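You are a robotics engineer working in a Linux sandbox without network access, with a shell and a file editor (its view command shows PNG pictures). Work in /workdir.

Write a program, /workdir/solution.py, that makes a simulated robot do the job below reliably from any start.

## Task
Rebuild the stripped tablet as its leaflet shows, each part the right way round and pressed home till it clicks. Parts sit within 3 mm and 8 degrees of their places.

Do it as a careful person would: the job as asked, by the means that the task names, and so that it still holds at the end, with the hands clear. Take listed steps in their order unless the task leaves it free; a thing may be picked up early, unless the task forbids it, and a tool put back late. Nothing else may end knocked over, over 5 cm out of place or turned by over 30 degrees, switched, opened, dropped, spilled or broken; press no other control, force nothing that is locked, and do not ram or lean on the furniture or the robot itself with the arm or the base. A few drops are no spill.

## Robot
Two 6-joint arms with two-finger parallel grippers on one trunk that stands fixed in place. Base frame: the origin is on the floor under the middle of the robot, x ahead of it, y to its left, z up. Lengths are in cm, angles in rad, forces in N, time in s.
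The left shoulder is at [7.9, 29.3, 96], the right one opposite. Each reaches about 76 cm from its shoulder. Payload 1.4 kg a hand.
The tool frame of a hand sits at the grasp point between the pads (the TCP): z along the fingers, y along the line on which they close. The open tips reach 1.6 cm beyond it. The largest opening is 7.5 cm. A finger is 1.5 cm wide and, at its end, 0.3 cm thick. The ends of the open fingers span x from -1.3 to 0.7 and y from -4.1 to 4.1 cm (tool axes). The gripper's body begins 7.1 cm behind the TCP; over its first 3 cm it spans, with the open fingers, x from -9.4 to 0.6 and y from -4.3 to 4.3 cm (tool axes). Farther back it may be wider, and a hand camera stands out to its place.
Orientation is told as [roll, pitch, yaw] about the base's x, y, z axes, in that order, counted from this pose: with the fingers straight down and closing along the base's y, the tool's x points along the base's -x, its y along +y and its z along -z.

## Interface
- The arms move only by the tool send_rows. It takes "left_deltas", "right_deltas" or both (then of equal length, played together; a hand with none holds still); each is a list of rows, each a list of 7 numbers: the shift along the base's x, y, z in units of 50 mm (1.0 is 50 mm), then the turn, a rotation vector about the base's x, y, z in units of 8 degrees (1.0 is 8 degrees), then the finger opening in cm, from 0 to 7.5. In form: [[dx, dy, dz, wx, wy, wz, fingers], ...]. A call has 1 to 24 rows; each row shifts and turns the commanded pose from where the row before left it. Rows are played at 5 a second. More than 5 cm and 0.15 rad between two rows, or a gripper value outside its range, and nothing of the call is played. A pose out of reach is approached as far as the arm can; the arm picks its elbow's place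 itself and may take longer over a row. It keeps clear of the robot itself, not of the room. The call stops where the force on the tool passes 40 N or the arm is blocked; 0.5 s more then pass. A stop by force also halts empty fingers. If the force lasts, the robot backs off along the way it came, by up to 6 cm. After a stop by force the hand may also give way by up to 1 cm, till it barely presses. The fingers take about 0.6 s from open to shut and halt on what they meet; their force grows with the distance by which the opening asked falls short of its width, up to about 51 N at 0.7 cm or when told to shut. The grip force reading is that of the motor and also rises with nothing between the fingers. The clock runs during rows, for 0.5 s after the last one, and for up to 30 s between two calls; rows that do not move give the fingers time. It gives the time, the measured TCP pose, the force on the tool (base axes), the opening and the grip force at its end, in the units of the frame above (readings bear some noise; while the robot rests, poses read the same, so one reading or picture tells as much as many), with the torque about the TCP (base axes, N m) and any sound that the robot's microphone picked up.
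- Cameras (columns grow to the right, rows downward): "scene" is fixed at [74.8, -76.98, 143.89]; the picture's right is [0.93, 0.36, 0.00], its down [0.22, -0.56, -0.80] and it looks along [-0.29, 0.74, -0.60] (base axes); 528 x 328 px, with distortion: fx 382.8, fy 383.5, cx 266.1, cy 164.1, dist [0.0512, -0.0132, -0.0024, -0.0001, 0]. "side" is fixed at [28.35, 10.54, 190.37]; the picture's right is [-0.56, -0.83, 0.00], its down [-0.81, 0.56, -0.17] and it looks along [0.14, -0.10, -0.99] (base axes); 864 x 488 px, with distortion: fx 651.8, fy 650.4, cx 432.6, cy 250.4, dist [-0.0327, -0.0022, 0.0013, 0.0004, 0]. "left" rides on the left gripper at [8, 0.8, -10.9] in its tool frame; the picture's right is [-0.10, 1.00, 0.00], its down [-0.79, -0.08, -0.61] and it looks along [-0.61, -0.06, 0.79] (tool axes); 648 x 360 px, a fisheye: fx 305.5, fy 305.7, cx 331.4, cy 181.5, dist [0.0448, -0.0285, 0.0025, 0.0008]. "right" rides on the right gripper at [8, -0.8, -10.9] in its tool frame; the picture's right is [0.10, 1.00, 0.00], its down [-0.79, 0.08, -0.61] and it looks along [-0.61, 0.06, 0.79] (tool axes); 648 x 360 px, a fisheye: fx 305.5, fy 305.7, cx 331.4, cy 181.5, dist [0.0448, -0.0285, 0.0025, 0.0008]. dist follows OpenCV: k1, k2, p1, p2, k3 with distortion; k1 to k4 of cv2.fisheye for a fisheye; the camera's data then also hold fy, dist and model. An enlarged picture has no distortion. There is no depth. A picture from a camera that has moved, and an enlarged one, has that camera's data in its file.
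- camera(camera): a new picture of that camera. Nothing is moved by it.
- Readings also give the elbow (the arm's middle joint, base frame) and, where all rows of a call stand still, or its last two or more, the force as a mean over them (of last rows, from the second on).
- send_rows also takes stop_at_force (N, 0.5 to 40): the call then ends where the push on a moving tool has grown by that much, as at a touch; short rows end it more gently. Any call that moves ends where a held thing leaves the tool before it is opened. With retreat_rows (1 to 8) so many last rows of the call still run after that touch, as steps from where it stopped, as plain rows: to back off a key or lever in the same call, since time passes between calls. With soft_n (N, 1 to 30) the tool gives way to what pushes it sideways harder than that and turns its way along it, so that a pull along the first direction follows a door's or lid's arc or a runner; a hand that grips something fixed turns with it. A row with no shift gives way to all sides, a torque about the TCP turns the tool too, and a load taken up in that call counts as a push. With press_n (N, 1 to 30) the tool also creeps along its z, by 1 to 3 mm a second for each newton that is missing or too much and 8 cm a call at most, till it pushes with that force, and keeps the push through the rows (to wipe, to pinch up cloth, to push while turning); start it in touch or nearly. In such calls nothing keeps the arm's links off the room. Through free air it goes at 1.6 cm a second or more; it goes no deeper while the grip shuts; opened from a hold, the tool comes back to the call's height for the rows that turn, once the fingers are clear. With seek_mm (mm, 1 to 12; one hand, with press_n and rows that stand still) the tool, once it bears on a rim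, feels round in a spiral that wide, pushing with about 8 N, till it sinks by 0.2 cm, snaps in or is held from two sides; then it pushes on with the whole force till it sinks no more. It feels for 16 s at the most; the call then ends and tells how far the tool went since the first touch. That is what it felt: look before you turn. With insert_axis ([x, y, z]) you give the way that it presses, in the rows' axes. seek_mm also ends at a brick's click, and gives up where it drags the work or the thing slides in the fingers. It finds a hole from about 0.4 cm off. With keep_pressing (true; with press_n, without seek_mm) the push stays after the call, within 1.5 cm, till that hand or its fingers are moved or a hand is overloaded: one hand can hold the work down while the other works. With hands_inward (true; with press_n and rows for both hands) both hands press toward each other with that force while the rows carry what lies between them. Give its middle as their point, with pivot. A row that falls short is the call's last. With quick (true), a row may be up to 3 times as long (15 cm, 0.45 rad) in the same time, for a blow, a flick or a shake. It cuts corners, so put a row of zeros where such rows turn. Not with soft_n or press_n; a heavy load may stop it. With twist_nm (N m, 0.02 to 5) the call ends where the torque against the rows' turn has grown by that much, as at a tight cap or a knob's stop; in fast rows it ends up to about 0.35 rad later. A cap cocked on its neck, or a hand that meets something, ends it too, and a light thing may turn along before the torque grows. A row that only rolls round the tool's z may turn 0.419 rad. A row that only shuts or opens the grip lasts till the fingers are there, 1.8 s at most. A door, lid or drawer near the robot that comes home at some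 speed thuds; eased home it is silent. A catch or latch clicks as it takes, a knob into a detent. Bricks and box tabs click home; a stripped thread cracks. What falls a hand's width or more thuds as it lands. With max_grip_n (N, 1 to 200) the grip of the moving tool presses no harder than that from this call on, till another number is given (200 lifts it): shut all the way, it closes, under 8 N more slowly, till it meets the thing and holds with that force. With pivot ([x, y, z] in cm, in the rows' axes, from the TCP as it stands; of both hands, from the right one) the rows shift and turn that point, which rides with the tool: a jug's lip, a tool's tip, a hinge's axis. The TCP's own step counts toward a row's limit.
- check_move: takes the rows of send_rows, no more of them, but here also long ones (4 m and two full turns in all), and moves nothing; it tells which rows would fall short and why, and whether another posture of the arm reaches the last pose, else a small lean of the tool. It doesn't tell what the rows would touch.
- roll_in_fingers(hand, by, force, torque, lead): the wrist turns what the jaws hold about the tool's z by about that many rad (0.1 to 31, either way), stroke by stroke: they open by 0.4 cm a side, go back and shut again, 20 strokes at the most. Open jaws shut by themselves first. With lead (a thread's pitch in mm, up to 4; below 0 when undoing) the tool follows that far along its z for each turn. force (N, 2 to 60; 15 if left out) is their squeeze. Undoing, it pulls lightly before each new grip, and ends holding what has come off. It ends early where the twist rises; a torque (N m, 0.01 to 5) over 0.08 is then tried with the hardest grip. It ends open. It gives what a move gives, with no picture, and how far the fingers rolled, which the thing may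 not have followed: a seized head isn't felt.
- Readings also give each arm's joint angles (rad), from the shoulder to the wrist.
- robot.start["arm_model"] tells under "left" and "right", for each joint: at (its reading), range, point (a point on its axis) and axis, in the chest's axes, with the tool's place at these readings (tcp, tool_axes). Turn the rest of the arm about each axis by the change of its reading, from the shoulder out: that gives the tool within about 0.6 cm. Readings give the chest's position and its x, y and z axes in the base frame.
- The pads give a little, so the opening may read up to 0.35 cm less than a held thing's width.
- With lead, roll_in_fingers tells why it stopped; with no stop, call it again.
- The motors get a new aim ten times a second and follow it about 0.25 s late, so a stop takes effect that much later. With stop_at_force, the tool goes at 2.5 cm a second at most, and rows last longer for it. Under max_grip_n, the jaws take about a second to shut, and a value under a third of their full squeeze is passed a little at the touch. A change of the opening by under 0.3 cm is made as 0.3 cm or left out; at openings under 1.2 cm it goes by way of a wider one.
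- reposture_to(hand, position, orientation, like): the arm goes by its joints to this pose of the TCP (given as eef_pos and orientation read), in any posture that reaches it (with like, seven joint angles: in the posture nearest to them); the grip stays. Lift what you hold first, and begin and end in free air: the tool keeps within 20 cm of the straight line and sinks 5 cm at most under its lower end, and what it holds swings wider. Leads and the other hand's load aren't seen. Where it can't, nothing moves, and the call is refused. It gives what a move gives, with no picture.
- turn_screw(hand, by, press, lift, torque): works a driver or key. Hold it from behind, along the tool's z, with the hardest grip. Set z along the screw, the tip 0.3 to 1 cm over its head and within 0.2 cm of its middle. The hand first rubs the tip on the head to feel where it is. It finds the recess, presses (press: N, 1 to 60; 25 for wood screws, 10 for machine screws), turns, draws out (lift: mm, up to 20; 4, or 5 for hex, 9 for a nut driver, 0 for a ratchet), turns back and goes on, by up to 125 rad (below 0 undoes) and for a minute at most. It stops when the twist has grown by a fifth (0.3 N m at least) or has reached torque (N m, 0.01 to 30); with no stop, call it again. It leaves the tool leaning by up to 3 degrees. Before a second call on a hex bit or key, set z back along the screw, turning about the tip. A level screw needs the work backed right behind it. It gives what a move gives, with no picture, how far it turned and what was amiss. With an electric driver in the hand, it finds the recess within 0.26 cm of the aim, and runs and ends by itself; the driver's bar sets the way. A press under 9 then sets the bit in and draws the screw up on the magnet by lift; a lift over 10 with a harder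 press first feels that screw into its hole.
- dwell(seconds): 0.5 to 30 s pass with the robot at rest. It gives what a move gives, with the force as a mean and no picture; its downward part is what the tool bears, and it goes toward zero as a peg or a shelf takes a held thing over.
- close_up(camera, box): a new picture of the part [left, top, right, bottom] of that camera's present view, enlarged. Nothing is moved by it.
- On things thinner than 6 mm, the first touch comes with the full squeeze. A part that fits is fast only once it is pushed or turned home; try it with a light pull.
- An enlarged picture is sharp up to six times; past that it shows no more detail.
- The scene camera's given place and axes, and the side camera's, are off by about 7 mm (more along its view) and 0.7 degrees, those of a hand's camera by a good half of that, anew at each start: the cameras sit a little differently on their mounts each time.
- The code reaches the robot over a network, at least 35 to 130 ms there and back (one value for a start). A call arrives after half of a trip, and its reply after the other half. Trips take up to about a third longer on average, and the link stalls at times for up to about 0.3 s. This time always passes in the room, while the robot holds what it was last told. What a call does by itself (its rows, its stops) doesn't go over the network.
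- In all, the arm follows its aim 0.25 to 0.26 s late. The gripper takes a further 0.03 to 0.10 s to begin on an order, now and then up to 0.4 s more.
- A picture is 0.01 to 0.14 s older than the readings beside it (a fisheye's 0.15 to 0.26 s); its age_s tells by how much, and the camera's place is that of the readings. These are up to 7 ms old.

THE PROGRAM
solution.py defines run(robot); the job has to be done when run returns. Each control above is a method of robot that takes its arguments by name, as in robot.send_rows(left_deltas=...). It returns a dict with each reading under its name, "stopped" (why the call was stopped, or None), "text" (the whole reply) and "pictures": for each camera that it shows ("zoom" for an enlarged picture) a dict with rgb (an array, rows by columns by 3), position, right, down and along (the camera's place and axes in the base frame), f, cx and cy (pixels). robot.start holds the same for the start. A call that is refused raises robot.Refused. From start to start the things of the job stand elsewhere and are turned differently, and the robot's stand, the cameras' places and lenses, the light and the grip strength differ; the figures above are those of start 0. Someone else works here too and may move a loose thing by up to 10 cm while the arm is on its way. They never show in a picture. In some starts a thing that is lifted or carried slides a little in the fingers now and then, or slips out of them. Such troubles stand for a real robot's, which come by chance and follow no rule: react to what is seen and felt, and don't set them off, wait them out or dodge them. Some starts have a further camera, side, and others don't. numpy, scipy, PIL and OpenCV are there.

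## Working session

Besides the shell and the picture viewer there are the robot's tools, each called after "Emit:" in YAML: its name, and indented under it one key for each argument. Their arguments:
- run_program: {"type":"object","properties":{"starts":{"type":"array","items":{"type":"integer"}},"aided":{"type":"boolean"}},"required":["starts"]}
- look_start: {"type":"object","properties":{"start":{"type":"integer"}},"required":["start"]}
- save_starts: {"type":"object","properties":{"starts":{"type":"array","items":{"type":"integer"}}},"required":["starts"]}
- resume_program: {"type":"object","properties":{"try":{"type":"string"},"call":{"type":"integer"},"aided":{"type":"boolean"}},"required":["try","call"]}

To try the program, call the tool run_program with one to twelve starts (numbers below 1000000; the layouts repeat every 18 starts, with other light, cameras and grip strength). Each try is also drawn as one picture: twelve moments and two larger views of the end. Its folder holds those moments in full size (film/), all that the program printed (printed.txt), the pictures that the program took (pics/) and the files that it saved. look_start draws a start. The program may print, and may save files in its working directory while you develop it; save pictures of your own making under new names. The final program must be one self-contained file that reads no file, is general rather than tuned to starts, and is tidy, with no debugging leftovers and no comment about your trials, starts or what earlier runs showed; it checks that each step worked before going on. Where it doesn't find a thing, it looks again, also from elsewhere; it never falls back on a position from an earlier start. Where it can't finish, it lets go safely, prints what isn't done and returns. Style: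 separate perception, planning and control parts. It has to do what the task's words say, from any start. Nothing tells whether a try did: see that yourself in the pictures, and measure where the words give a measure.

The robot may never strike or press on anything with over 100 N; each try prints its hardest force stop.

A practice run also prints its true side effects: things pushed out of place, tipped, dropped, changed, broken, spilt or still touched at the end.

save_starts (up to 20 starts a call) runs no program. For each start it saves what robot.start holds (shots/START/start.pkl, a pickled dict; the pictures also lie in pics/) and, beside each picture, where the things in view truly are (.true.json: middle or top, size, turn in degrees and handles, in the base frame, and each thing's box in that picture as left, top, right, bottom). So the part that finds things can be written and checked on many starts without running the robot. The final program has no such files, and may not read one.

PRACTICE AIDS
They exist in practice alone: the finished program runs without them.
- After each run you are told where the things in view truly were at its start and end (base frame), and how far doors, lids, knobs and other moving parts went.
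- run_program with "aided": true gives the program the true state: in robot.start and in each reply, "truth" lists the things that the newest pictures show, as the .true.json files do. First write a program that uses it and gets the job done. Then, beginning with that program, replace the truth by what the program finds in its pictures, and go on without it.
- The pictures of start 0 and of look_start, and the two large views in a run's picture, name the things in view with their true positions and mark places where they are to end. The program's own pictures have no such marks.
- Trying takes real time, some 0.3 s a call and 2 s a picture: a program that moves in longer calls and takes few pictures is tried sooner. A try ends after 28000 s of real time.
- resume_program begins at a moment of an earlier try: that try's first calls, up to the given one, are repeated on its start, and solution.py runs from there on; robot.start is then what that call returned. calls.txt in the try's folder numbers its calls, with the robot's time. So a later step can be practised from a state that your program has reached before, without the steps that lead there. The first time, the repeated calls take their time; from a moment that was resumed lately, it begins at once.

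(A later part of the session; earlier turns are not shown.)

```bash
cd /workdir && cat src/20_vision.py
```

```text
# ============================================================================
# Perception
# ============================================================================
# Bodies are (model, pose) pairs. Everything here works in the camera's frame
# unless a camera pose is passed along.

class Picture:
    """A picture with its lens. `hidden` marks pixels that the fingers cover."""

    def __init__(self, data):
        self.rgb = np.asarray(data["rgb"]).astype(np.float32)
        self.shape = self.rgb.shape[:2]
        self.f = np.array([data["f"], data.get("fy", data["f"])], float)
        self.c = np.array([data["cx"], data["cy"]], float)
        self.lens = data.get("model")
        self.dist = np.array(data["dist"], float) if self.lens else None
        axes = np.c_[data["right"], data["down"], data["along"]]
        self.told = pose(data["position"], Rotation.from_matrix(axes).as_matrix())
        self.hidden = np.zeros(self.shape, bool)
        self._levels = {}

    def project(self, points):
        points = np.asarray(points, float)
        xy = points[..., :2] / np.maximum(points[..., 2:], 0.5)
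        r2 = (xy ** 2).sum(-1, keepdims=True)
        if self.lens == "fisheye":
            r = np.sqrt(r2) + 1e-9
            a = np.arctan(r)
            xy = xy * a * np.polyval(np.r_[self.dist[3::-1], 1], np.minimum(a, 1.25) ** 2) / r
        elif self.lens:
            k1, k2, p1, p2, k3 = self.dist
            r2, x, y = np.minimum(r2, 1.5), xy[..., :1], xy[..., 1:]
            xy = xy * np.polyval([k3, k2, k1, 1], r2) + np.concatenate(
                [2 * p1 * x * y + p2 * (r2 + 2 * x * x), p1 * (r2 + 2 * y * y) + 2 * p2 * x * y], -1)
        return xy * self.f + self.c

    def shows(self, uv, margin=0):
        """Which pixels lie in the picture and clear of the fingers."""
        h, w = self.shape
        u, v = uv[..., 0], uv[..., 1]
        inside = (u >= margin) & (v >= margin) & (u < w - 1 - margin) & (v < h - 1 - margin)
        return inside & ~self.hidden[np.clip(v, 0, h - 1).astype(int), np.clip(u, 0, w - 1).astype(int)]

    def blurred(self, scale):
        if scale not in self._levels:
            self._levels[scale] = cv2.GaussianBlur(self.rgb, (0, 0), 0.8 * scale)
        return self._levels[scale]


def sample(image, uv, interpolation=cv2.INTER_LINEAR):
    """The image's values at an array of pixel places."""
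    grid = uv.reshape(len(uv), -1, 2).astype(np.float32)
    out = cv2.remap(image, grid, None, interpolation, borderMode=cv2.BORDER_REPLICATE)
    return out.reshape(uv.shape[:-1] + image.shape[2:])


def render(bodies, project, shape, up, background=MAT):
    """Paint bodies from the lowest up. Returns colours and, per pixel, the
    number of the face that shows: 2 * block for a top, one more for a side."""
    colours = np.empty(shape + (3,), np.float32)
    colours[:] = background
    faces = np.full(shape, -1, np.float32)
    firsts = np.cumsum([0] + [len(model.blocks) for model, _ in bodies])

    def paint(uv, colour, face):
        outline = np.round(np.clip(uv, -4000, 4000) * 16).astype(np.int32)
        cv2.fillConvexPoly(colours, outline, colour, shift=4)
        cv2.fillConvexPoly(faces, outline, float(face), shift=4)

    heights = [up @ T[:3, 3] + (model.low[2] if model.low[2] < 0 else 0) for model, T in bodies]
    for k in np.argsort(heights, kind="stable"):
        model, T = bodies[k]
        for index, b in enumerate(model.blocks, firsts[k]):
            n = len(b.outline)
            points = apply(T, np.c_[np.r_[b.outline, b.foot], np.repeat([b.z1, b.z0], n)])
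            if points[:, 2].max() < 1:
                continue
            uv = project(points)
            if (uv.max(0) < 0).any() or (uv.min(0) > shape[::-1]).any():
                continue
            if b.z1 > b.z0:
                hull = cv2.convexHull(uv.astype(np.float32))[:, 0]
                paint(hull, tuple(0.55 * v for v in b.colour), 2 * index + 1)
            paint(uv[:n], b.colour, 2 * index)
    return colours, faces


Edges = namedtuple("Edges", "points normals places strength body")
Fit = namedtuple("Fit", "pose score count covariance shares")


def find_edges(picture, group, context, scale, reach):
    """Where the picture shows the edges that the group's bodies should make.

    For each visible edge point, up to three places along its normal (as
    normal . pixel) at which the colour changes in the expected way."""
    up = group[0][1][:3, 2]
    shape = tuple(int(np.ceil(n / scale)) for n in picture.shape)
    colours, faces = render(group + context, lambda p: picture.project(p) / scale, shape, up)
    parts, first = [], 0
    for k, (model, T) in enumerate(group):
        per_point = 0.1 * picture.f[0] / max(np.linalg.norm(T[:3, 3]), 8.0)
        every = slice(None, None, max(1, int(round(3.5 * scale / per_point))))
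        parts.append(np.c_[apply(T, model.points[every]), model.tangents[every] @ T[:3, :3].T,
                           2 * (first + model.owner[every]) + model.lower[every], model.shiny[every],
                           np.full(len(model.points[every]), k)])
        first += len(model.blocks)
    rows = np.vstack(parts)
    uv = picture.project(rows[:, :3])
    keep = (rows[:, 2] > 2) & picture.shows(uv, 2 * scale)
    rows, uv = rows[keep], uv[keep]
    if len(rows) < 4:
        return None
    along = unit(picture.project(rows[:, :3] + 0.01 * rows[:, 3:6]) - uv)
    normals = np.c_[-along[:, 1], along[:, 0]]
    probe = uv[:, None] / scale + normals[:, None] * np.array([-1.2, 1.9])[:, None]
    face, colour = sample(faces, probe, cv2.INTER_NEAREST), sample(colours, probe, cv2.INTER_NEAREST)
    change = colour[:, 1] - colour[:, 0]
    contrast = np.linalg.norm(change, axis=1)
    any_sign = (face[:, 1] < 0) | (rows[:, 7] > 0)
    own = (face[:, 0] == rows[:, 6]) | (face[:, 0] == rows[:, 6] + 1) & (rows[:, 6] % 2 == 0)
    keep = own & (face[:, 1] != face[:, 0]) & (any_sign | (contrast > 38))
    keep &= picture.shows(uv + 3 * scale * normals) & picture.shows(uv - 3 * scale * normals)
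    if keep.sum() < 4:
        return None
    rows, uv, along, normals, change, any_sign = (a[keep] for a in (rows, uv, along, normals, change, any_sign))

    offsets = np.arange(-reach - 2, reach + 3) * scale
    grid = (uv[:, None, None] + normals[:, None, None] * offsets[:, None, None]
            + along[:, None, None] * (np.array([-1.3, 0, 1.3]) * scale)[:, None])
    profile = sample(picture.blurred(scale), grid).mean(2)
    slope = profile[:, 2:] - profile[:, :-2]
    size = np.linalg.norm(slope, axis=2)
    agree = (slope * unit(change)[:, None]).sum(2)
    response = np.where(any_sign[:, None], size, np.maximum(agree, 0))
    left, mid, right = response[:, :-2], response[:, 1:-1], response[:, 2:]
    peak = (mid > left) & (mid >= right) & (mid > 9) & (mid > 0.55 * size[:, 1:-1])
    peak &= mid > 0.25 * mid.max(1, keepdims=True)
    shift = 0.5 * (left - right) / np.minimum(left - 2 * mid + right, -1e-6)
    best = np.argsort(-mid * peak, axis=1)[:, :3]
    places = np.take_along_axis(offsets[2:-2] + shift * scale, best, 1) + (uv * normals).sum(1)[:, None]
    strength = np.take_along_axis(np.minimum(mid / 30, 1) * peak, best, 1)
    return Edges(rows[:, :3], normals, places, strength, rows[:, 8].astype(int))


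def fit(picture, group, pivot, sigma, context=(), slack=0.3, start=None):
    """Move a rigid group of bodies till its edges lie on the picture's.

    The group's poses are given relative to the frame `pivot`, whose expected
    pose in the camera's frame is known to `sigma` (three shifts and three
    turns in that frame). `slack` is how far off the first guess may look, in
    cm. The result holds the fitted pivot, the share of edges that matched (in
    all and per body), their number and the remaining uncertainty."""
    T = pivot if start is None else start
    prior = np.diag(1 / np.square(sigma))
    pixels = slack * picture.f[0] / np.linalg.norm((T @ group[0][1])[:3, 3])
    scales = [s for s in (8, 4, 2) if pixels > 3 * s]
    stages = [(s, 7, 4.0) for s in scales] + [(1, 7, 3.0), (1, 4, 1.2)]
    for scale, reach, width in stages:
        edges = find_edges(picture, [(m, T @ P) for m, P in group], list(context), scale, reach)
        if edges is None:
            return Fit(T, 0.0, 0, np.diag(np.square(sigma)), np.zeros(len(group)))
        local = apply(inv(T), edges.points)
        for tolerance in np.geomspace(width, 0.9, 6) * scale:
            points = apply(T, local)
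            uv = picture.project(points)
            gaps = edges.places - (uv * edges.normals).sum(1)[:, None]
            weights = edges.strength / (1 + (gaps / tolerance) ** 2) ** 2
            choice = weights.argmax(1)[:, None]
            gap, weight = np.take_along_axis(gaps, choice, 1)[:, 0], np.take_along_axis(weights, choice, 1)[:, 0]
            pull = np.stack([((picture.project(points + 0.01 * axis) - uv) * edges.normals).sum(1) / 0.01
                             for axis in T[:3, :3].T], 1)
            J = np.c_[pull, np.cross(local, pull)]
            weight = weight / (1.5 * scale) ** 2
            information = J.T @ (J * weight[:, None]) + prior
            T = T @ step(np.linalg.solve(information, J.T @ (weight * gap) - prior @ unstep(inv(pivot) @ T)))
    hit = ((np.abs(gaps) < 1.5) & (edges.strength > 0)).any(1)
    shares = np.array([hit[edges.body == k].mean() if (edges.body == k).sum() > 5 else np.nan
                       for k in range(len(group))])
    return Fit(T, hit.mean(), int(hit.sum()), np.linalg.inv(information), shares)


def edge_field(rgb, floor):
    """Colour gradients of about unit length, with hue weighed above brightness."""
    log = np.log(cv2.GaussianBlur(rgb, (0, 0), 1.0) + 25)
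    channels = cv2.transform(log, np.array([[0.33, 0.34, 0.33], [1.4, -1.4, 0], [0.6, 0.6, -1.2]]))
    gx, gy = (cv2.Sobel(channels, cv2.CV_32F, dx, 1 - dx, scale=1 / 8) for dx in (1, 0))
    size = np.sqrt((gx ** 2 + gy ** 2).sum(2, keepdims=True) + floor ** 2)
    return gx / size, gy / size


def search(picture, camera, group, centre, reach, yaws, density, backgrounds=(MAT,), count=3):
    """Likely poses of a level group within `reach` of `centre` (its frame's
    place in the base frame), best first, as (score, pose)."""
    radius = max(model.radius + np.linalg.norm(P[:2, 3]) for model, P in group) + 3 / density
    model, P = group[0]
    plane = centre[2] + P[2, 3] + model.blocks[0].z1
    eye, view = camera[:3, 3], inv(camera)
    half, span = int(radius * density) + 1, int(reach * density) + 1
    axis = np.arange(-half - span, half + span + 1) / density
    ground = np.stack(np.broadcast_arrays(centre[0] + axis[:, None], centre[1] + axis, plane), -1)
    points = apply(view, ground)
    uv = picture.project(points)
    seen = picture.shows(uv) & (points[..., 2] > 2)
    if not seen.any():
        return []
    shrink = picture.f[0] / np.median(np.linalg.norm(points[seen], axis=1)) / density
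    top = sample(picture.blurred(max(1, int(0.5 * shrink))), uv)
    seen = cv2.erode(seen.astype(np.float32), np.ones((5, 5)))
    field = [g * seen[..., None] for g in edge_field(top, 0.025)]

    def onto_plane(points):
        rays = points @ camera[:3, :3].T
        spot = eye[:2] + rays[:, :2] * (plane - eye[2]) / np.minimum(rays[:, 2:], -0.1)
        return ((spot - centre[:2]) * density + half)[:, ::-1] * 2 + 0.5

    found = []
    for yaw, background in itertools.product(yaws, backgrounds):
        T = view @ flat(*centre, yaw)
        size = 2 * half + 1
        colours, _ = render([(m, T @ P) for m, P in group], onto_plane, (2 * size, 2 * size), T[:3, 2], background)
        template = edge_field(cv2.resize(colours, (size, size), interpolation=cv2.INTER_AREA), 0.04)
        energy = sum((g ** 2).sum(2) for g in template)
        match = sum(cv2.matchTemplate(a, b, cv2.TM_CCORR) for a, b in zip(field, template))
        match /= cv2.matchTemplate(seen, energy, cv2.TM_CCORR) + 0.25 * energy.sum()
        for _ in range(count):
            i, j = np.unravel_index(match.argmax(), match.shape)
            found.append((1.25 * match[i, j], flat(centre[0] + (i - span) / density,
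                                                   centre[1] + (j - span) / density, centre[2], yaw)))
            cv2.circle(match, (int(j), int(i)), int(0.4 * half) + 1, -1.0, -1)
    found.sort(key=lambda item: -item[0])
    distinct = []
    for score, T in found:
        if all(np.linalg.norm(T[:2, 3] - U[:2, 3]) > 0.4 * radius or abs(wrap(yaw_of(T) - yaw_of(U))) > 0.6
               for _, U in distinct):
            distinct.append((score, T))
    return distinct[:count]



# The hand's frame has the tool's axes and lies midway between the fingertips,
# at the corner that faces the camera. FINGER holds one finger's corners in it.
HAND = pose((0.5, 0, 1.6))
FINGER_END = 0.95       # width of a finger's flat end
FINGER_ROUNDING = 0.11  # how far that end lies beyond the outline that the camera sees
FINGER = np.array([(x, y, z) for z, near, far, thick in ((0.05, 0.06, -1.0, 0.33), (-8.7, 0.3, -9.9, 2.5))
                   for x in (near, far) for y in (-0.04, thick)])
PALM = np.array(list(itertools.product((0.3, -10.0), (-6.5, 6.5), (-8.5, -12.0))))


def hide_hand(picture, mount, width):
    """Mark what the fingers and the palm cover, for a camera at `mount` in the hand."""
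    mask = np.zeros(picture.shape, np.uint8)
    for corners in ((FINGER + (0, width / 2, 0)) * (1, side, 1) for side in (-1, 1)):
        paint_hull(mask, picture, apply(inv(mount), corners))
    paint_hull(mask, picture, apply(inv(mount), PALM))
    picture.hidden = cv2.dilate(mask, np.ones((5, 5))) > 0


def paint_hull(mask, picture, corners):
    share = np.linspace(0, 1, 5)[:, None, None, None]
    points = (share * corners[:, None] + (1 - share) * corners).reshape(-1, 3)
    uv = np.clip(picture.project(points), -3000, 3000).astype(np.int32)
    cv2.fillConvexPoly(mask, cv2.convexHull(uv), 1)


def find_fingertips(pictures, mount, width):
    """The camera's true place in the hand, from pictures of the open fingers over
    different ground: only the fingers are dark in all of them. None if they don't show."""
    picture = pictures[0]
    bright = cv2.GaussianBlur(np.max([p.rgb[..., 1] for p in pictures], 0), (0, 0), 0.7)
    rays = []
    for side in (-1, 1):
        u, v = picture.project(apply(inv(mount), (0, side * width / 2, 0))).round().astype(int)
        patch = cv2.resize(bright[v - 35:v + 45, u - 50:u + 50], None, fx=4, fy=4, interpolation=cv2.INTER_CUBIC)
        low, high = np.percentile(patch, (3, 60))
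        _, labels = cv2.connectedComponents((patch < (low + high) / 2).astype(np.uint8))
        if high < 1.5 * low or not labels[-1].any():
            return None
        finger = labels == np.bincount(labels[-1][labels[-1] > 0]).argmax()
        top = np.flatnonzero(finger.any(1))[0]
        rows = np.arange(top + 28, min(top + 84, len(finger)))
        if top == 0 or len(rows) < 20:
            return None
        inner = [np.flatnonzero(finger[row])[0 if side > 0 else -1] - 0.5 * side for row in rows]
        tip = np.array([np.polyval(np.polyfit(rows, inner, 1), top), top - 0.5])
        rays.append(mount[:3, :3] @ np.r_[((tip + 0.5) / 4 - 0.5 + (u - 50, v - 35) - picture.c) / picture.f, 1])
    depths = np.linalg.lstsq(np.c_[-rays[0], rays[1]], (0, width, 0), rcond=None)[0]
    place = -(depths[0] * rays[0] + depths[1] * rays[1]) / 2 - (0, 0, FINGER_ROUNDING)
    return pose(place, mount[:3, :3]) if np.linalg.norm(place - mount[:3, 3]) < 1.0 else None


class Anchor:
    """A frame that stays put: a first guess of its pose, and how far off that may be."""

    def __init__(self, guess, sigma=(1.5, 1.5, 0.02, 0.001, 0.001, 0.03)):
        self.pose, self.sigma = guess, np.array(sigma)


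class Belief:
    """How far a hand truly lies from where its motors read it.

    A Gaussian process over the sightings of anchors: steady offsets of the joints,
    the hand and the base, a part that changes with posture, a part that drifts
    from look to look, and the error of each anchor's own guess."""

    JOINT, HAND, BASE = (0.01, 0.01, 0.015, 0.02, 0.02, 0.04), (0.4,) * 3 + (0.04,) * 3, (0.3,) * 3 + (0.005,) * 3
    POSTURE, DRIFT = np.repeat([0.3, 0.008], 3), np.repeat([0.08, 0.004], 3)
    MEMORY = 60

    def __init__(self, chain):
        self.chain, self.sightings, self.looks = chain, [], 0

    def _describe(self, q, anchor):
        hand = self.chain.forward(q) @ HAND
        steady = np.hstack([self.chain.jacobian(q) * self.JOINT,
                            np.kron(np.eye(2), hand[:3, :3]) * self.HAND, np.diag(self.BASE)])
        own = np.eye(6)
        own[:3, 3:] = np.cross(np.eye(3), hand[:3, 3] - anchor.pose[:3, 3]).T
        return q, self.looks, anchor, steady, own * anchor.sigma

    def _kernel(self, these, those):
        (q, t, anchor, steady, own), (q2, t2, anchor2, steady2, own2) = zip(*these), zip(*those)
        apart = np.linalg.norm(np.array(q)[:, None] - np.array(q2), axis=2)
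        later = np.abs(np.subtract.outer(t, t2))
        same = np.array([[a is b for b in anchor2] for a in anchor], float)
        return (np.vstack(steady) @ np.vstack(steady2).T
                + np.kron(same, np.ones((6, 6))) * (np.vstack(own) @ np.vstack(own2).T)
                + np.kron(np.exp(-apart ** 2 / 0.5), np.diag(self.POSTURE ** 2))
                + np.kron(np.exp(-later / 3 - apart / 0.4), np.diag(self.DRIFT ** 2)))

    def note(self, q, anchor, hand, covariance):
        """At the joint angles q the hand was seen at `hand`, taking the anchor's guess as true."""
        self.looks += 1
        read = self.chain.forward(q) @ HAND
        error = np.r_[hand[:3, 3] - read[:3, 3], rotvec(hand[:3, :3] @ read[:3, :3].T)]
        if len(self.sightings) >= self.MEMORY:
            angles = np.array([s[0][0] for s in self.sightings])
            apart = np.linalg.norm(angles[:, None] - angles, axis=2) + np.tril(np.full((len(angles),) * 2, 9.0))
            del self.sightings[apart[:-10].min(1).argmin()]
        self.sightings.append((self._describe(q, anchor), error, covariance))
        inputs, errors, noises = zip(*self.sightings)
        self.weights = np.linalg.solve(self._kernel(inputs, inputs) + block_diag(*noises), np.concatenate(errors))

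    def error(self, q, anchor):
        if not self.sightings:
            return np.zeros(6)
        return self._kernel([self._describe(q, anchor)], [s[0] for s in self.sightings]) @ self.weights

    def hand(self, q, anchor):
        error, read = self.error(q, anchor), self.chain.forward(q) @ HAND
        return pose(read[:3, 3] + error[:3], turn(error[3:]) @ read[:3, :3])

    def joints(self, hand, anchor):
        """The joint readings that put the hand at a pose."""
        q = self.chain.solve(hand @ inv(HAND))
        for _ in range(3):
            error = self.error(q, anchor)
            q = self.chain.solve(pose(hand[:3, 3] - error[:3], turn(-error[3:]) @ hand[:3, :3]) @ inv(HAND))
        return q
```

```bash
cd /workdir && cat src/25_scene.py src/30_kinematics.py src/40_arm.py
```

```text
class Thing:
    """A model at a pose in an anchor's frame; while a hand holds it, in that hand's frame."""

    def __init__(self, kind, anchor, local=np.eye(4)):
        self.kind, self.model = kind, MODELS[kind]
        self.anchor, self.local = anchor, local
        self.holder = None

    @property
    def pose(self):
        return self.anchor.pose @ self.local


class Scene:
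    """Everything found so far, kept up to date from the hands' pictures."""

    def __init__(self):
        self.things = []

    def add(self, kind, anchor, local=np.eye(4)):
        self.things.append(Thing(kind, anchor, local))
        return self.things[-1]

    def bodies(self, arm, camera, skip):
        """The known things but those to skip, in the camera's frame."""
        return [(t.model, inv(arm.mount) @ t.local if t.holder else inv(camera) @ t.pose)
                for t in self.things if t not in skip and (t.holder is arm or t.holder is None and t.anchor)]

    def sight(self, arm, picture, anchor, skip=(), slack=0.5):
        """Tell the arm where it is from the things that rest on an anchor. False if they don't show."""
        members = [t for t in self.things if t.anchor is anchor and not t.holder and t not in skip]
        hand = arm.hand(anchor)
        camera = hand @ arm.mount
        pivot = flat(*hand[:3, 3])
        group = [(t.model, inv(pivot) @ t.pose) for t in members]
        context = self.bodies(arm, camera, members)
        sigma = (2, 2, 2, 0.1, 0.1, 0.1)
        best = fit(picture, group, inv(camera) @ pivot, sigma, context, slack)
        if best.score < 0.55:
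            yaws = yaw_of(anchor.pose) + np.linspace(-0.16, 0.16, 5)
            level = [(t.model, t.local) for t in members]
            for _, T in search(picture, camera, level, anchor.pose[:3, 3], 5.0, yaws, 4, count=2):
                guess = inv(camera) @ T @ inv(anchor.pose) @ pivot
                result = fit(picture, group, guess, sigma, context, 0.9)
                result = fit(picture, group, guess, sigma, context, 0.3, result.pose)
                best = max(best, result, key=lambda r: r.score * r.count)
        TRACE("sight", arm, picture, [(m, best.pose @ P) for m, P in group], context, best)
        if best.score < 0.4 or best.count < 150:
            return False
        hand = pivot @ inv(best.pose) @ inv(arm.mount)
        arm.belief.note(arm.q, anchor, hand, best.covariance + np.diag(np.repeat([0.005, 0.0005], 3) ** 2))
        return True

    def measure(self, arm, picture, thing, sigma, slack=0.4):
        """Fit one thing's pose, on its anchor or in the hand. The result's pose is the new local pose."""
        frame = inv(arm.mount) if thing.holder else inv(arm.camera(thing.anchor)) @ thing.anchor.pose
        context = self.bodies(arm, arm.camera(thing.anchor), [thing])
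        result = fit(picture, [(thing.model, np.eye(4))], frame @ thing.local, sigma, context, slack)
        TRACE("measure " + thing.kind, arm, picture, [(thing.model, result.pose)], context, result)
        return result._replace(pose=inv(frame) @ result.pose)


# ============================================================================
# Planning
# ============================================================================

JOINTS = [0, 1, 3, 4, 5, 6]     # the six real joints among the seven readings
DOWN = np.diag([-1.0, 1.0, -1.0])   # the tool's axes with the fingers straight down


class Chain:
    """One arm: a turning base, three joints in its plane, and two at the wrist."""

    def __init__(self, start, side):
        model = start["arm_model"][side]
        chest = pose(start["chest position"], np.array(start["chest axes"]).T)
        self.limits = np.array(model["range"])[JOINTS]
        self.points = apply(chest, np.array(model["point"])[JOINTS])
        self.axes = unit(np.array(model["axis"])[JOINTS] @ chest[:3, :3].T)
        self.tool = chest @ pose(model["tcp"], Rotation.from_matrix(np.array(model["tool_axes"]).T).as_matrix())
        self.tool, self.points, self.axes = self.frames(-np.array(model["at"])[JOINTS])
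        self.wrist = np.array([self.points[5, 0], self.points[4, 1], self.points[4, 2]])

    def frames(self, q):
        """The tool's pose and every joint's point and axis at the angles q."""
        T, points, axes = np.eye(4), [], []
        for point, axis, angle in zip(self.points, self.axes, q):
            points.append(apply(T, point))
            axes.append(T[:3, :3] @ axis)
            R = turn(axis * angle)
            T = T @ pose(point - R @ point, R)
        return T @ self.tool, np.array(points), np.array(axes)

    def forward(self, q):
        return self.frames(q)[0]

    def jacobian(self, q):
        """Shift of the TCP and turn of the tool (base axes) per radian of each joint."""
        T, points, axes = self.frames(q)
        return np.vstack([np.cross(axes, T[:3, 3] - points).T, axes.T])

    def inverse(self, T):
        """Joint angles for a tool pose, and the room left to the nearest limit:
        cm of stretch, or tenths of a radian at a joint. Below zero it is out of reach."""
        base, shoulder, elbow, forearm = self.points[:4]
        wrist = apply(T @ inv(self.tool), self.wrist)
        azimuth = np.arctan2(wrist[1] - base[1], wrist[0] - base[0])
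        plane = turn((0, 0, -azimuth))
        z = plane @ T[:3, 2]
        lean = np.arctan2(z[0], z[2]) % (2 * np.pi)
        span = (plane @ (wrist - base) + base - shoulder
                - (self.wrist[2] - forearm[2]) * np.array([np.sin(lean), 0, np.cos(lean)]))[[0, 2]]
        upper, lower = (elbow - shoulder)[[0, 2]], (forearm - elbow)[[0, 2]]
        a, b, c = (np.linalg.norm(v) for v in (upper, lower, span))
        bend = np.arccos(np.clip((c * c - a * a - b * b) / (2 * a * b), -1, 1))
        q = np.zeros(6)
        q[0] = azimuth * self.axes[0, 2]
        q[1] = np.arctan2(*span) - np.arctan2(b * np.sin(bend), a + b * np.cos(bend))
        q[2] = bend - np.arctan2(*lower)
        q[3] = lean - q[1] - q[2]
        q[4] = np.arccos(np.clip(z[1] * self.tool[1, 2], -1, 1))
        R = turn((0, 0, azimuth)) @ turn((0, lean, 0)) @ turn(self.axes[4] * q[4])
        q[5] = rotvec(R.T @ T[:3, :3] @ self.tool[:3, :3].T) @ self.axes[5]
        margins = np.minimum(q - self.limits[:, 0], self.limits[:, 1] - q)
        return q, min(a + b - c, 10 * margins.min())

    def solve(self, T):
        """Joint angles that match a pose within reach exactly."""
        q = self.inverse(T)[0]
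        for _ in range(2):
            now = self.forward(q)
            error = np.r_[T[:3, 3] - now[:3, 3], rotvec(T[:3, :3] @ now[:3, :3].T)]
            q = q + np.clip(np.linalg.lstsq(self.jacobian(q), error, rcond=1e-5)[0], -0.01, 0.01)
        return q


# ============================================================================
# Control
# ============================================================================

OPEN = 7.5
PLAY = np.array([0.010, 0.028, 0.015, 0.019, 0.019, 0.014])     # how far a sliding joint trails its aim
BACKLASH = np.array([0.0027, 0, 0, 0, 0, 0])                    # how far a link may stay behind its motor
STIFFNESS = np.array([8000, 8000, 8000, 1000, 1000, 1000.0])    # N cm per radian
CLOSE_VIEW = [200, 10, 460, 200]                                # the fingertips and what lies round them


class Arm:
    """One arm, steered joint by joint so that each joint's friction can be made up for."""

    def __init__(self, robot, side):
        self.robot, self.side = robot, side
        self.chain = Chain(robot.start, side)
        self.belief = Belief(self.chain)
        self.q = None
        self.read(robot.start)
        self.command, self.opening = self.tool, OPEN
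        self.mount = inv(self.tool @ HAND) @ Picture(robot.start["pictures"][side]).told
        self.play = np.array([PLAY, PLAY])      # going up, going down
        self.heard = []

    # -- readings

    def read(self, reply):
        get = lambda name: np.array(reply[f"{self.side}_{name}"])
        tool = pose(get("eef_pos"), Rotation.from_euler("xyz", get("orientation")).as_matrix() @ DOWN)
        q = get("joint angles")[JOINTS]
        now = self.chain.forward(q)
        error = np.r_[tool[:3, 3] - now[:3, 3], rotvec(tool[:3, :3] @ now[:3, :3].T)]
        scale = np.repeat([0.1, 1.0], 3)
        J = self.chain.jacobian(q) * scale[:, None]
        q = q + np.linalg.solve(J.T @ J + np.eye(6), J.T @ (error * scale))
        self.q = q if self.q is None else np.clip(self.q, q - BACKLASH, q + BACKLASH)
        self.tool = self.chain.forward(self.q)
        self.width, self.force = float(get("width")), get("ft_force")
        self.stopped = reply["stopped"]

    def hand(self, anchor):
        return self.belief.hand(self.q, anchor)

    def camera(self, anchor):
        return self.hand(anchor) @ self.mount

    def picture(self, wide=False):
        reply = self.robot.camera(camera=self.side) if wide else self.robot.close_up(camera=self.side, box=CLOSE_VIEW)
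        picture = Picture(reply["pictures"][self.side if wide else "zoom"])
        hide_hand(picture, self.mount, self.width)
        return picture

    # -- raw motion

    def send(self, aims, **options):
        """Play joint aims, one a row. False if the robot stopped short."""
        rows = []
        for aim in aims:
            T = self.chain.forward(aim)
            shift, spin = T[:3, 3] - self.command[:3, 3], rotvec(T[:3, :3] @ self.command[:3, :3].T)
            count = int(max(np.linalg.norm(shift) / 4.9, np.linalg.norm(spin) / 0.147)) + 1
            rows += [(np.r_[shift / 5, np.degrees(spin) / 8] / count).tolist() + [self.opening]] * count
            self.command = T
        self.aim = aims[-1]
        for first in range(0, len(rows), 24):
            reply = self.robot.send_rows(**{f"{self.side}_deltas": rows[first:first + 24]}, **options)
            self.read(reply)
            self.listen(reply)
            if self.stopped:
                print("STOP", self.stopped)
                self.recover()
                return False
        return True

    def listen(self, reply):
        for line in reply["text"].splitlines():
            if "sound" in line or "click" in line or "heard" in line:
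                self.heard.append(line)

    def reposture(self, T):
        """Go to a tool pose in one swing; this also tells where the command stands."""
        rpy = Rotation.from_matrix(T[:3, :3] @ DOWN).as_euler("xyz")
        self.read(self.robot.reposture_to(hand=self.side, position=T[:3, 3].tolist(), orientation=rpy.tolist()))
        self.command, self.aim = T, self.chain.solve(T)

    def rest(self):
        """The aim at which no joint is urged either way."""
        return self.q + (self.play[0] - self.play[1]) / 2

    def lead(self, direction):
        """How far the aim must run ahead of joints that are to move that way."""
        return np.where(direction > 0, self.play[0], 0) - np.where(direction < 0, self.play[1], 0) \
            + np.where(direction == 0, (self.play[0] - self.play[1]) / 2, 0)

    def follow(self, path, free=True):
        """Move through joint angles, one a row, and come to rest at the last."""
        path = np.array([self.q, *path])
        direction, aims, run = np.zeros(6), [], np.zeros(6)
        for k in range(1, len(path)):
            ahead = path[min(k + 2, len(path) - 1)] - path[k - 1]
            turning = np.where(np.abs(ahead) > 0.003, np.sign(ahead), direction)
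            run = np.where(turning == direction, run, 0) + np.abs(path[k] - path[k - 1])
            direction = turning
            aims.append(path[k] + self.lead(direction))
        if not self.send(aims + aims[-1:]):
            return False
        if free:
            lag = np.clip((self.aim - self.q) * direction, 0.3 * PLAY, 2.2 * PLAY)
            for row, way in enumerate((1, -1)):
                self.play[row] += np.where((direction == way) & (run > 0.015), 0.35 * (lag - self.play[row]), 0)
        return True

    def line(self, start, end, pace):
        """Joint angles from start to end, eased, with the tool's height changing evenly."""
        A, B = self.chain.forward(start), self.chain.forward(end)
        length = max(np.linalg.norm(B[:3, 3] - A[:3, 3]) / pace, np.abs(end - start).max() / 0.11)
        path = []
        for share in np.linspace(0, 1, int(1.25 * length) + 3)[1:]:
            share = 0.5 * share + 0.25 * (1 - np.cos(np.pi * share))
            T = self.chain.forward(start + share * (end - start))
            T[2, 3] = A[2, 3] + share * (B[2, 3] - A[2, 3])
            path.append(self.chain.inverse(T)[0])
        return path[:-1] + [end]

    def glide(self, goal, pace=1.5):
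        return self.follow(self.line(self.q, goal, pace))

    def raised(self, q, height):
        """The same pose with the tool at least that high."""
        T = self.chain.forward(q)
        T[2, 3] = max(T[2, 3], height)
        return self.chain.solve(T)

    def travel(self, goal, height):
        """Up, across with the tool at that height, and down to the goal."""
        stations, path = [self.q, self.raised(self.q, height), self.raised(goal, height), goal], []
        for start, end, pace in zip(stations, stations[1:], (2.0, 4.0, 1.5)):
            if np.abs(end - start).max() > 0.002:
                path += self.line(start, end, pace)
        return self.follow(path) if path else True

    def pulse(self, steps):
        """Move stuck wrist joints by a few milliradians with short pulses."""
        way, rest = np.sign(steps) * (np.abs(steps) > 0.0008), self.rest()
        count = int(np.clip(np.ceil(np.abs(steps).max() / 0.008), 1, 3))
        aim = self.q + self.lead(way) + way * (0.007 + 2.8 * np.abs(steps) / count)
        return self.send([aim, rest] * count)

    def correct(self, goal, weights):
        """One step that shortens `weights` times the joints' error: by the wrist alone if that will do."""
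        error, steps = weights @ (goal - self.q), np.zeros(6)
        wrist = weights[:, 3:]
        steps[3:] = np.linalg.solve(wrist.T @ wrist + 100 * np.eye(3), wrist.T @ error)
        if np.linalg.norm(error - weights @ steps) < 0.8 and np.abs(steps).max() < 0.025:
            return self.pulse(steps)
        return self.glide(goal)

    def lever(self, point):
        """Shift of a point that rides with the tool, per radian of each joint."""
        J = self.chain.jacobian(self.q)
        return J[:3] + np.cross(J[3:].T, point - self.tool[:3, 3]).T

    def sink(self, depth):
        """Lower the tool by the shoulder alone, while friction holds the other joints."""
        start, run = self.rest(), np.zeros(6)
        start[1] = self.q[1] + self.play[int(depth < 0), 1] * np.sign(depth)
        run[1] = -depth / self.chain.jacobian(self.q)[2, 1]
        count = int(abs(depth) / 0.35) + 2
        return self.send([start + run * min(1, k / count) for k in range(1, count + 2)])

    def ramp(self, aim, count):
        start = self.aim
        return self.send([start + (aim - start) * min(1, k / count) for k in range(1, count + 2)])

    def recover(self):
        """After a stop the command is lost: draw back and set it anew."""
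        away = unit(unit(self.chain.points[1] - self.tool[:3, 3]) * 0.6 + (0, 0, 1))
        rows = [[*(0.25 * away).tolist(), 0, 0, 0, self.opening]] * 4
        self.read(self.robot.send_rows(**{f"{self.side}_deltas": rows}))
        self.reposture(pose(away) @ self.tool)

    def fingers(self, opening, **options):
        self.opening = float(np.clip(opening, 0, OPEN))
        self.send([self.aim], **options)

    def pushing(self, force, point):
        """The aim that makes a blocked point of the tool push with a force."""
        aim = self.rest() + force @ self.lever(point) / STIFFNESS
        aim[1] += self.play[:, 1].mean()
        return aim
```

```bash
cd /workdir && cat runs/013_start10/solution.py; echo ------; cat common.py dev.py build.py show.py
```

```text
import sys; sys.path.insert(0,'/workdir')
from common import *
TIP={'main board':-.03,'socket board':-.03,'large can':.1,'small can':.12,'heat sink':.03,'ribbon':.15,'modem':.05}
def grip(kind,k,pitch,h=None):
    R=turn((0,0,k*np.pi/2)); back=-np.interp(np.degrees(pitch),[-20,0,10,20,35],[-.85,-.5,-.4,-.25,-.08])
    return pose(R@[-back,0,(TIP.get(kind,.25) if h is None else h)+FINGER_END*max(0,np.sin(-pitch))],R@turn((0,-pitch,0))@DOWN)
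def up(T,h): return flat(0,0,h)@T
def weights(arm,point,sx,sy,sz,tilt,yaw,slide=False):
    J=arm.chain.jacobian(arm.q); P=arm.lever(point)
    if slide: P=P-np.outer(np.r_[P[:2,1]/P[2,1],0],P[2])
    y=unit(arm.tool[:3,1]*[1,1,0]); x=np.cross(y,[0,0,1])
    return np.vstack([x@P/sx,y@P/sy,P[2]/sz,J[3]/tilt,J[4]/tilt,J[5]/yaw])
def run(robot):
    robot=Spy(robot); S,arms,A=setup(robot); sh=A['shell']
    def true(kind,near):
        c=[t for t in robot.truth if kind.split()[-1] in t['name']]
        if not c: return ''
        t=min(c,key=lambda t:np.linalg.norm(np.array(t['centre'][:2])-near[:2,3])); return '%s %s y%s t%s'%(t['centre'][:2],t['foot_top_z'],t['yaw'],t['tilt'])
    def report(a,tag):
        print(tag,'w %.2f'%a.width,'F',a.force,'lag',a.aim-a.q,a.heard,'t=%.0f n=%d'%(robot.clock,robot.n),flush=True); a.heard=[]
    def align(a,look,target,W,tries,hover=None):
        for i in range(tries+1):
            look(); T,an=target(); q=a.belief.joints(T,an)
            if hover: q[1]+=hover/a.chain.jacobian(q)[2,1]
            Wt=W(); e=Wt@(q-a.q); print('  e',e.round(1))
            if np.linalg.norm(e)<1.2 or i==tries: return
            a.correct(q,Wt)
    def do(side,si,k,pitch,offset=(0,0),spots=((0,0),)):
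        a=arms[side]; seat=SEATS[si]; t=[t for t in S.things if t.kind==seat.kind and t.anchor is not sh][0]; an=t.anchor; top=t.model.size[2]
        G=grip(t.kind,k,np.radians(pitch)); size=t.model.size[1-k%2]; a.opening=min(7.5,size+2); print('=====',t.kind,side,k,pitch,offset)
        def look():
            p=a.picture(); S.sight(a,p,an,[t]); r=S.measure(a,p,t,(.5,.5,.002,.001,.001,.1))
            if r.score>.5: t.local=r.pose
        a.travel(a.belief.joints(up(t.pose@G,3),an),82); look()
        a.glide(a.belief.joints(up(t.pose@G,top+.6),an))
        align(a,look,lambda:(up(t.pose@G,top+.6),an),lambda:weights(a,t.pose[:3,3],.4,.3,.4,.03,.04),3)
        a.glide(a.belief.joints(t.pose@G,an))
        align(a,look,lambda:(t.pose@G,an),lambda:weights(a,t.pose[:3,3],.15,.15,.07,.02,.02),5)
        a.fingers(0,max_grip_n=20); a.send([a.rest()]); report(a,'closed')
        p=a.picture(); S.sight(a,p,an,[t]); r=S.measure(a,p,t,(.3,.3,.01,.005,.005,.1)); t.local=r.pose
        t.local=inv(a.hand(an))@t.pose; t.holder=a; print('in hand',unstep(G@t.local),true(t.kind,a.tool))
        home=sh.pose@flat(*seat.at); goal=home@flat(*offset)
        a.travel(a.belief.joints(up(goal,2.5)@inv(t.local),sh),81); t.anchor=sh
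        def look():
            p=a.picture(); S.sight(a,p,sh); r=S.measure(a,p,t,(.1,.1,.02,.02,.02,.05),.2)
            if r.score>.4: t.local=r.pose
        look(); print('in hand',unstep(G@t.local)); a.glide(a.belief.joints(up(goal,.55)@inv(t.local),sh)); rad=t.model.radius
        align(a,look,lambda:(up(goal,.09)@inv(t.local),sh),lambda:weights(a,goal[:3,3],.05,.05,.25,min(.03,.1/rad),min(.025,.04/rad),True),7,.45)
        h=(inv(goal)@a.hand(sh)@t.local)[2,3]; a.sink(h+.5); report(a,'touch'); look(); print('   at',unstep(inv(home)@a.hand(sh)@t.local),true(t.kind,home))
        a.send([a.rest()]); a.fingers(size+.5); t.local=inv(sh.pose)@a.hand(sh)@t.local; t.holder=None; report(a,'open')
        a.glide(a.belief.joints(up(a.hand(sh),top+1.2),sh)); a.fingers(0)
        def look(tag='   lies'):
            p=a.picture(); S.sight(a,p,sh,[t]); t.local=flat(*t.local[:2,3],seat.at[2],yaw_of(t.local)); r=S.measure(a,p,t,(.3,.3,.1,.04,.04,.1)); print(tag,unstep(inv(flat(*seat.at))@r.pose),true(t.kind,home))
            if r.score>.4: t.local=r.pose
        for spot in spots:
            top=max([b.z1 for b in t.model.blocks if cv2.pointPolygonTest(b.outline.astype(np.float32),spot,False)>0])
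            P=home@flat(*spot)@grip(t.kind,k,np.radians(pitch),top); point=(home@flat(*spot,top))[:3,3]
            if len(spots)>1: a.glide(a.belief.joints(up(P,1.2),sh))
            align(a,look,lambda:(P,sh),lambda:weights(a,point,.2,.2,.6,.05,.1,True),3,.7)
            a.sink(a.hand(sh)[2,3]-P[2,3]+.4); report(a,'touch'); q0=a.q
            aims=[a.pushing(np.array([0,0,-F]),point) for F in range(0,40)]
            for F in (5,8,11,14,17,20,23,26,29,32):
                if not a.ramp(aims[F],2): break
                print('F',F,'read',a.force,'dz %.3f'%(a.tool[2,3]-a.chain.forward(q0)[2,3]),'lag1 %.3f'%(a.aim-a.q)[1],'cart %.1f'%np.linalg.norm(a.command[:3,3]-a.tool[:3,3]),a.heard)
                if F==8: look('   under 8')
                if a.heard: break
            a.heard=[]; a.ramp(a.rest(),3); a.glide(a.belief.joints(up(P,1.5),sh)); look('FINAL')
    park=lambda s,sg: arms[s].travel(arms[s].chain.solve(pose((30,35*sg,90),DOWN)),84)
    do('right',0,2,20); do('right',1,1,0); do('right',2,1,0); do('right',3,1,0); do('right',4,2,0); do('right',5,1,0,spots=((0.,5.),(0.,-5.))); park('right',-1)
    do('left',7,1,-10); do('left',13,1,0)
------
from dev import *
def setup(robot,sides=('left','right'),cam='side'):
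    S=Scene(); arms={s:Arm(robot,s) for s in('left','right')}
    if cam not in robot.start['pictures']: cam='scene'
    pic=Picture(robot.start['pictures'][cam]); A={}
    for name,c in (('shell',(45,5,74.55)),('large tray',(45,-20,74.6)),('small tray',(40,35,74.6))):
        g=[(MODELS[name],np.eye(4))]+[(MODELS[k],flat(x,y,PEDESTAL)) for k,x,y in TRAYS.get(name,[]) if k!='battery']
        T=search(pic,pic.told,g,np.array(c),28,np.radians(np.arange(-135,-44,5)),2)[0][1]
        A[name]=Anchor(levelled(pic.told@fit(pic,g,inv(pic.told)@T,(2,2,.3,.01,.01,.1),slack=1.).pose,c[2])); S.add(name,A[name])
        for k,x,y in TRAYS.get(name,[]):
            if k!='battery': S.add(k,A[name],flat(x,y,PEDESTAL))
    sh=A['shell']
    for s in sides:
        sg=1 if s=='left' else -1
        a=arms[s]; a.reposture(a.tool); pics=[]
        for d in ((-3,4),(0,7),(2,3)):
            a.travel(a.belief.joints(pose(sh.pose[:3,3]+[d[0],d[1]*sg,7],DOWN),sh),86 if not pics else 0); pics.append(a.picture())
        m=find_fingertips(pics,a.mount,7.5); print(s,'mount',m[:3,3]-a.mount[:3,3]); a.mount=m
        S.sight(a,pics[-1],sh,slack=1.)
        if s!=sides[-1]: a.travel(a.chain.solve(pose((30,35*sg,90),DOWN)),88)
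    return S,arms,A
import core,pickle,time,os
from core import *
np.set_printoptions(precision=3,suppress=True,linewidth=170)
N=[0]; seen={}
def trace(tag,arm,picture,group,context,result):
    if not hasattr(picture,'n'):
        N[0]+=1; picture.n=N[0]
    key={id(m):k for k,m in MODELS.items()}
    os.makedirs('tr',exist_ok=True)
    f='tr/%04d.pkl'%picture.n
    if not os.path.exists(f):
        pickle.dump(dict(jpg=cv2.imencode('.jpg',picture.rgb.astype(np.uint8),[1,93,cv2.IMWRITE_JPEG_SAMPLING_FACTOR,cv2.IMWRITE_JPEG_SAMPLING_FACTOR_444])[1],f=picture.f,c=picture.c,lens=picture.lens,dist=picture.dist,told=picture.told,mount=arm.mount if arm else None,width=arm.width if arm else None,side=arm.side if arm else None,q=arm.q if arm else None),open(f,'wb'))
    pickle.dump((tag,[(key[id(m)],T) for m,T in group],[(key[id(m)],T) for m,T in context],result.score),open(f,'ab'))
    print('   #%d %s %.2f %d'%(picture.n,tag,result.score,result.count),flush=True)
core.TRACE=trace
class Spy:
    """counts calls, keeps last truth"""
    def __init__(s,robot): s.r=robot; s.n=0; s.truth=robot.start.get('truth'); s.start=robot.start; s.Refused=robot.Refused; s.clock=0
    def __getattr__(s,name):
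        f=getattr(s.r,name)
        def g(**k):
            r=f(**k); s.n+=1; s.truth=r.get('truth') or s.truth; s.clock=float(r['text'].split('clock:')[1].split()[0]) if 'clock:' in r['text'] else s.clock; s.last=r; return r
        return g
import glob,sys
src=''.join(open(f).read() for f in sorted(glob.glob('/workdir/src/*.py')))
open('/workdir/core.py','w').write(src.rstrip()+'\n')
from vt import *
import sys
def loadtr(run,n):
    fh=open(f'{run}/tr/{n:04d}.pkl','rb'); d=pickle.load(fh); fits=[]
    while True:
        try: fits.append(pickle.load(fh))
        except EOFError: break
    T=d['told']; p=Picture(dict(rgb=cv2.imdecode(d['jpg'],1),f=d['f'][0],fy=d['f'][1],cx=d['c'][0],cy=d['c'][1],model=d['lens'],dist=d['dist'],position=T[:3,3],right=T[:3,0],down=T[:3,1],along=T[:3,2]))
    if d['mount'] is not None: hide_hand(p,d['mount'],d['width'])
    return p,d,fits
B=lambda g:[(MODELS[k],T) for k,T in g]
def draw(run,n,crop=None,up=1,plain=False):
    p,d,fits=loadtr(run,n); im=cv2.resize(p.rgb.astype(np.uint8),None,fx=up,fy=up,interpolation=cv2.INTER_CUBIC)
    for tag,g,c,s in ([] if plain else fits):
        e=find_edges(p,B(g),B(c),1,4) if g else None
        if e is None: continue
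        uv=p.project(e.points); hit=((abs(e.places-(uv*e.normals).sum(1)[:,None])<1.5)&(e.strength>0)).any(1)
        for (u,v),h in zip(((uv+.5)*up-.5).round().astype(int),hit): im[v:v+2-h,u:u+2-h]=((0,255,0) if tag=='sight' else (0,255,255)) if h else (255,0,255)
    if crop: im=im[crop[1]*up:crop[3]*up,crop[0]*up:crop[2]*up].copy()
    cv2.putText(im,f'#{n}',(3,14),0,.5,(255,255,0)); return im
if __name__=='__main__':
    run='runs/'+sys.argv[1]; mode=sys.argv[2]
    crop,up,cols,w={'f':(None,1,3,500),'F':(None,1,3,None),'c':((214,310,454,550),2,4,None),'m':((164,260,504,600),1,5,None)}[mode[0]]
    ims=[draw(run,int(n),crop,up,mode.endswith('p')) for n in sys.argv[3:]]
    mont(ims,min(cols,len(ims)),'v/a.png',w)
```

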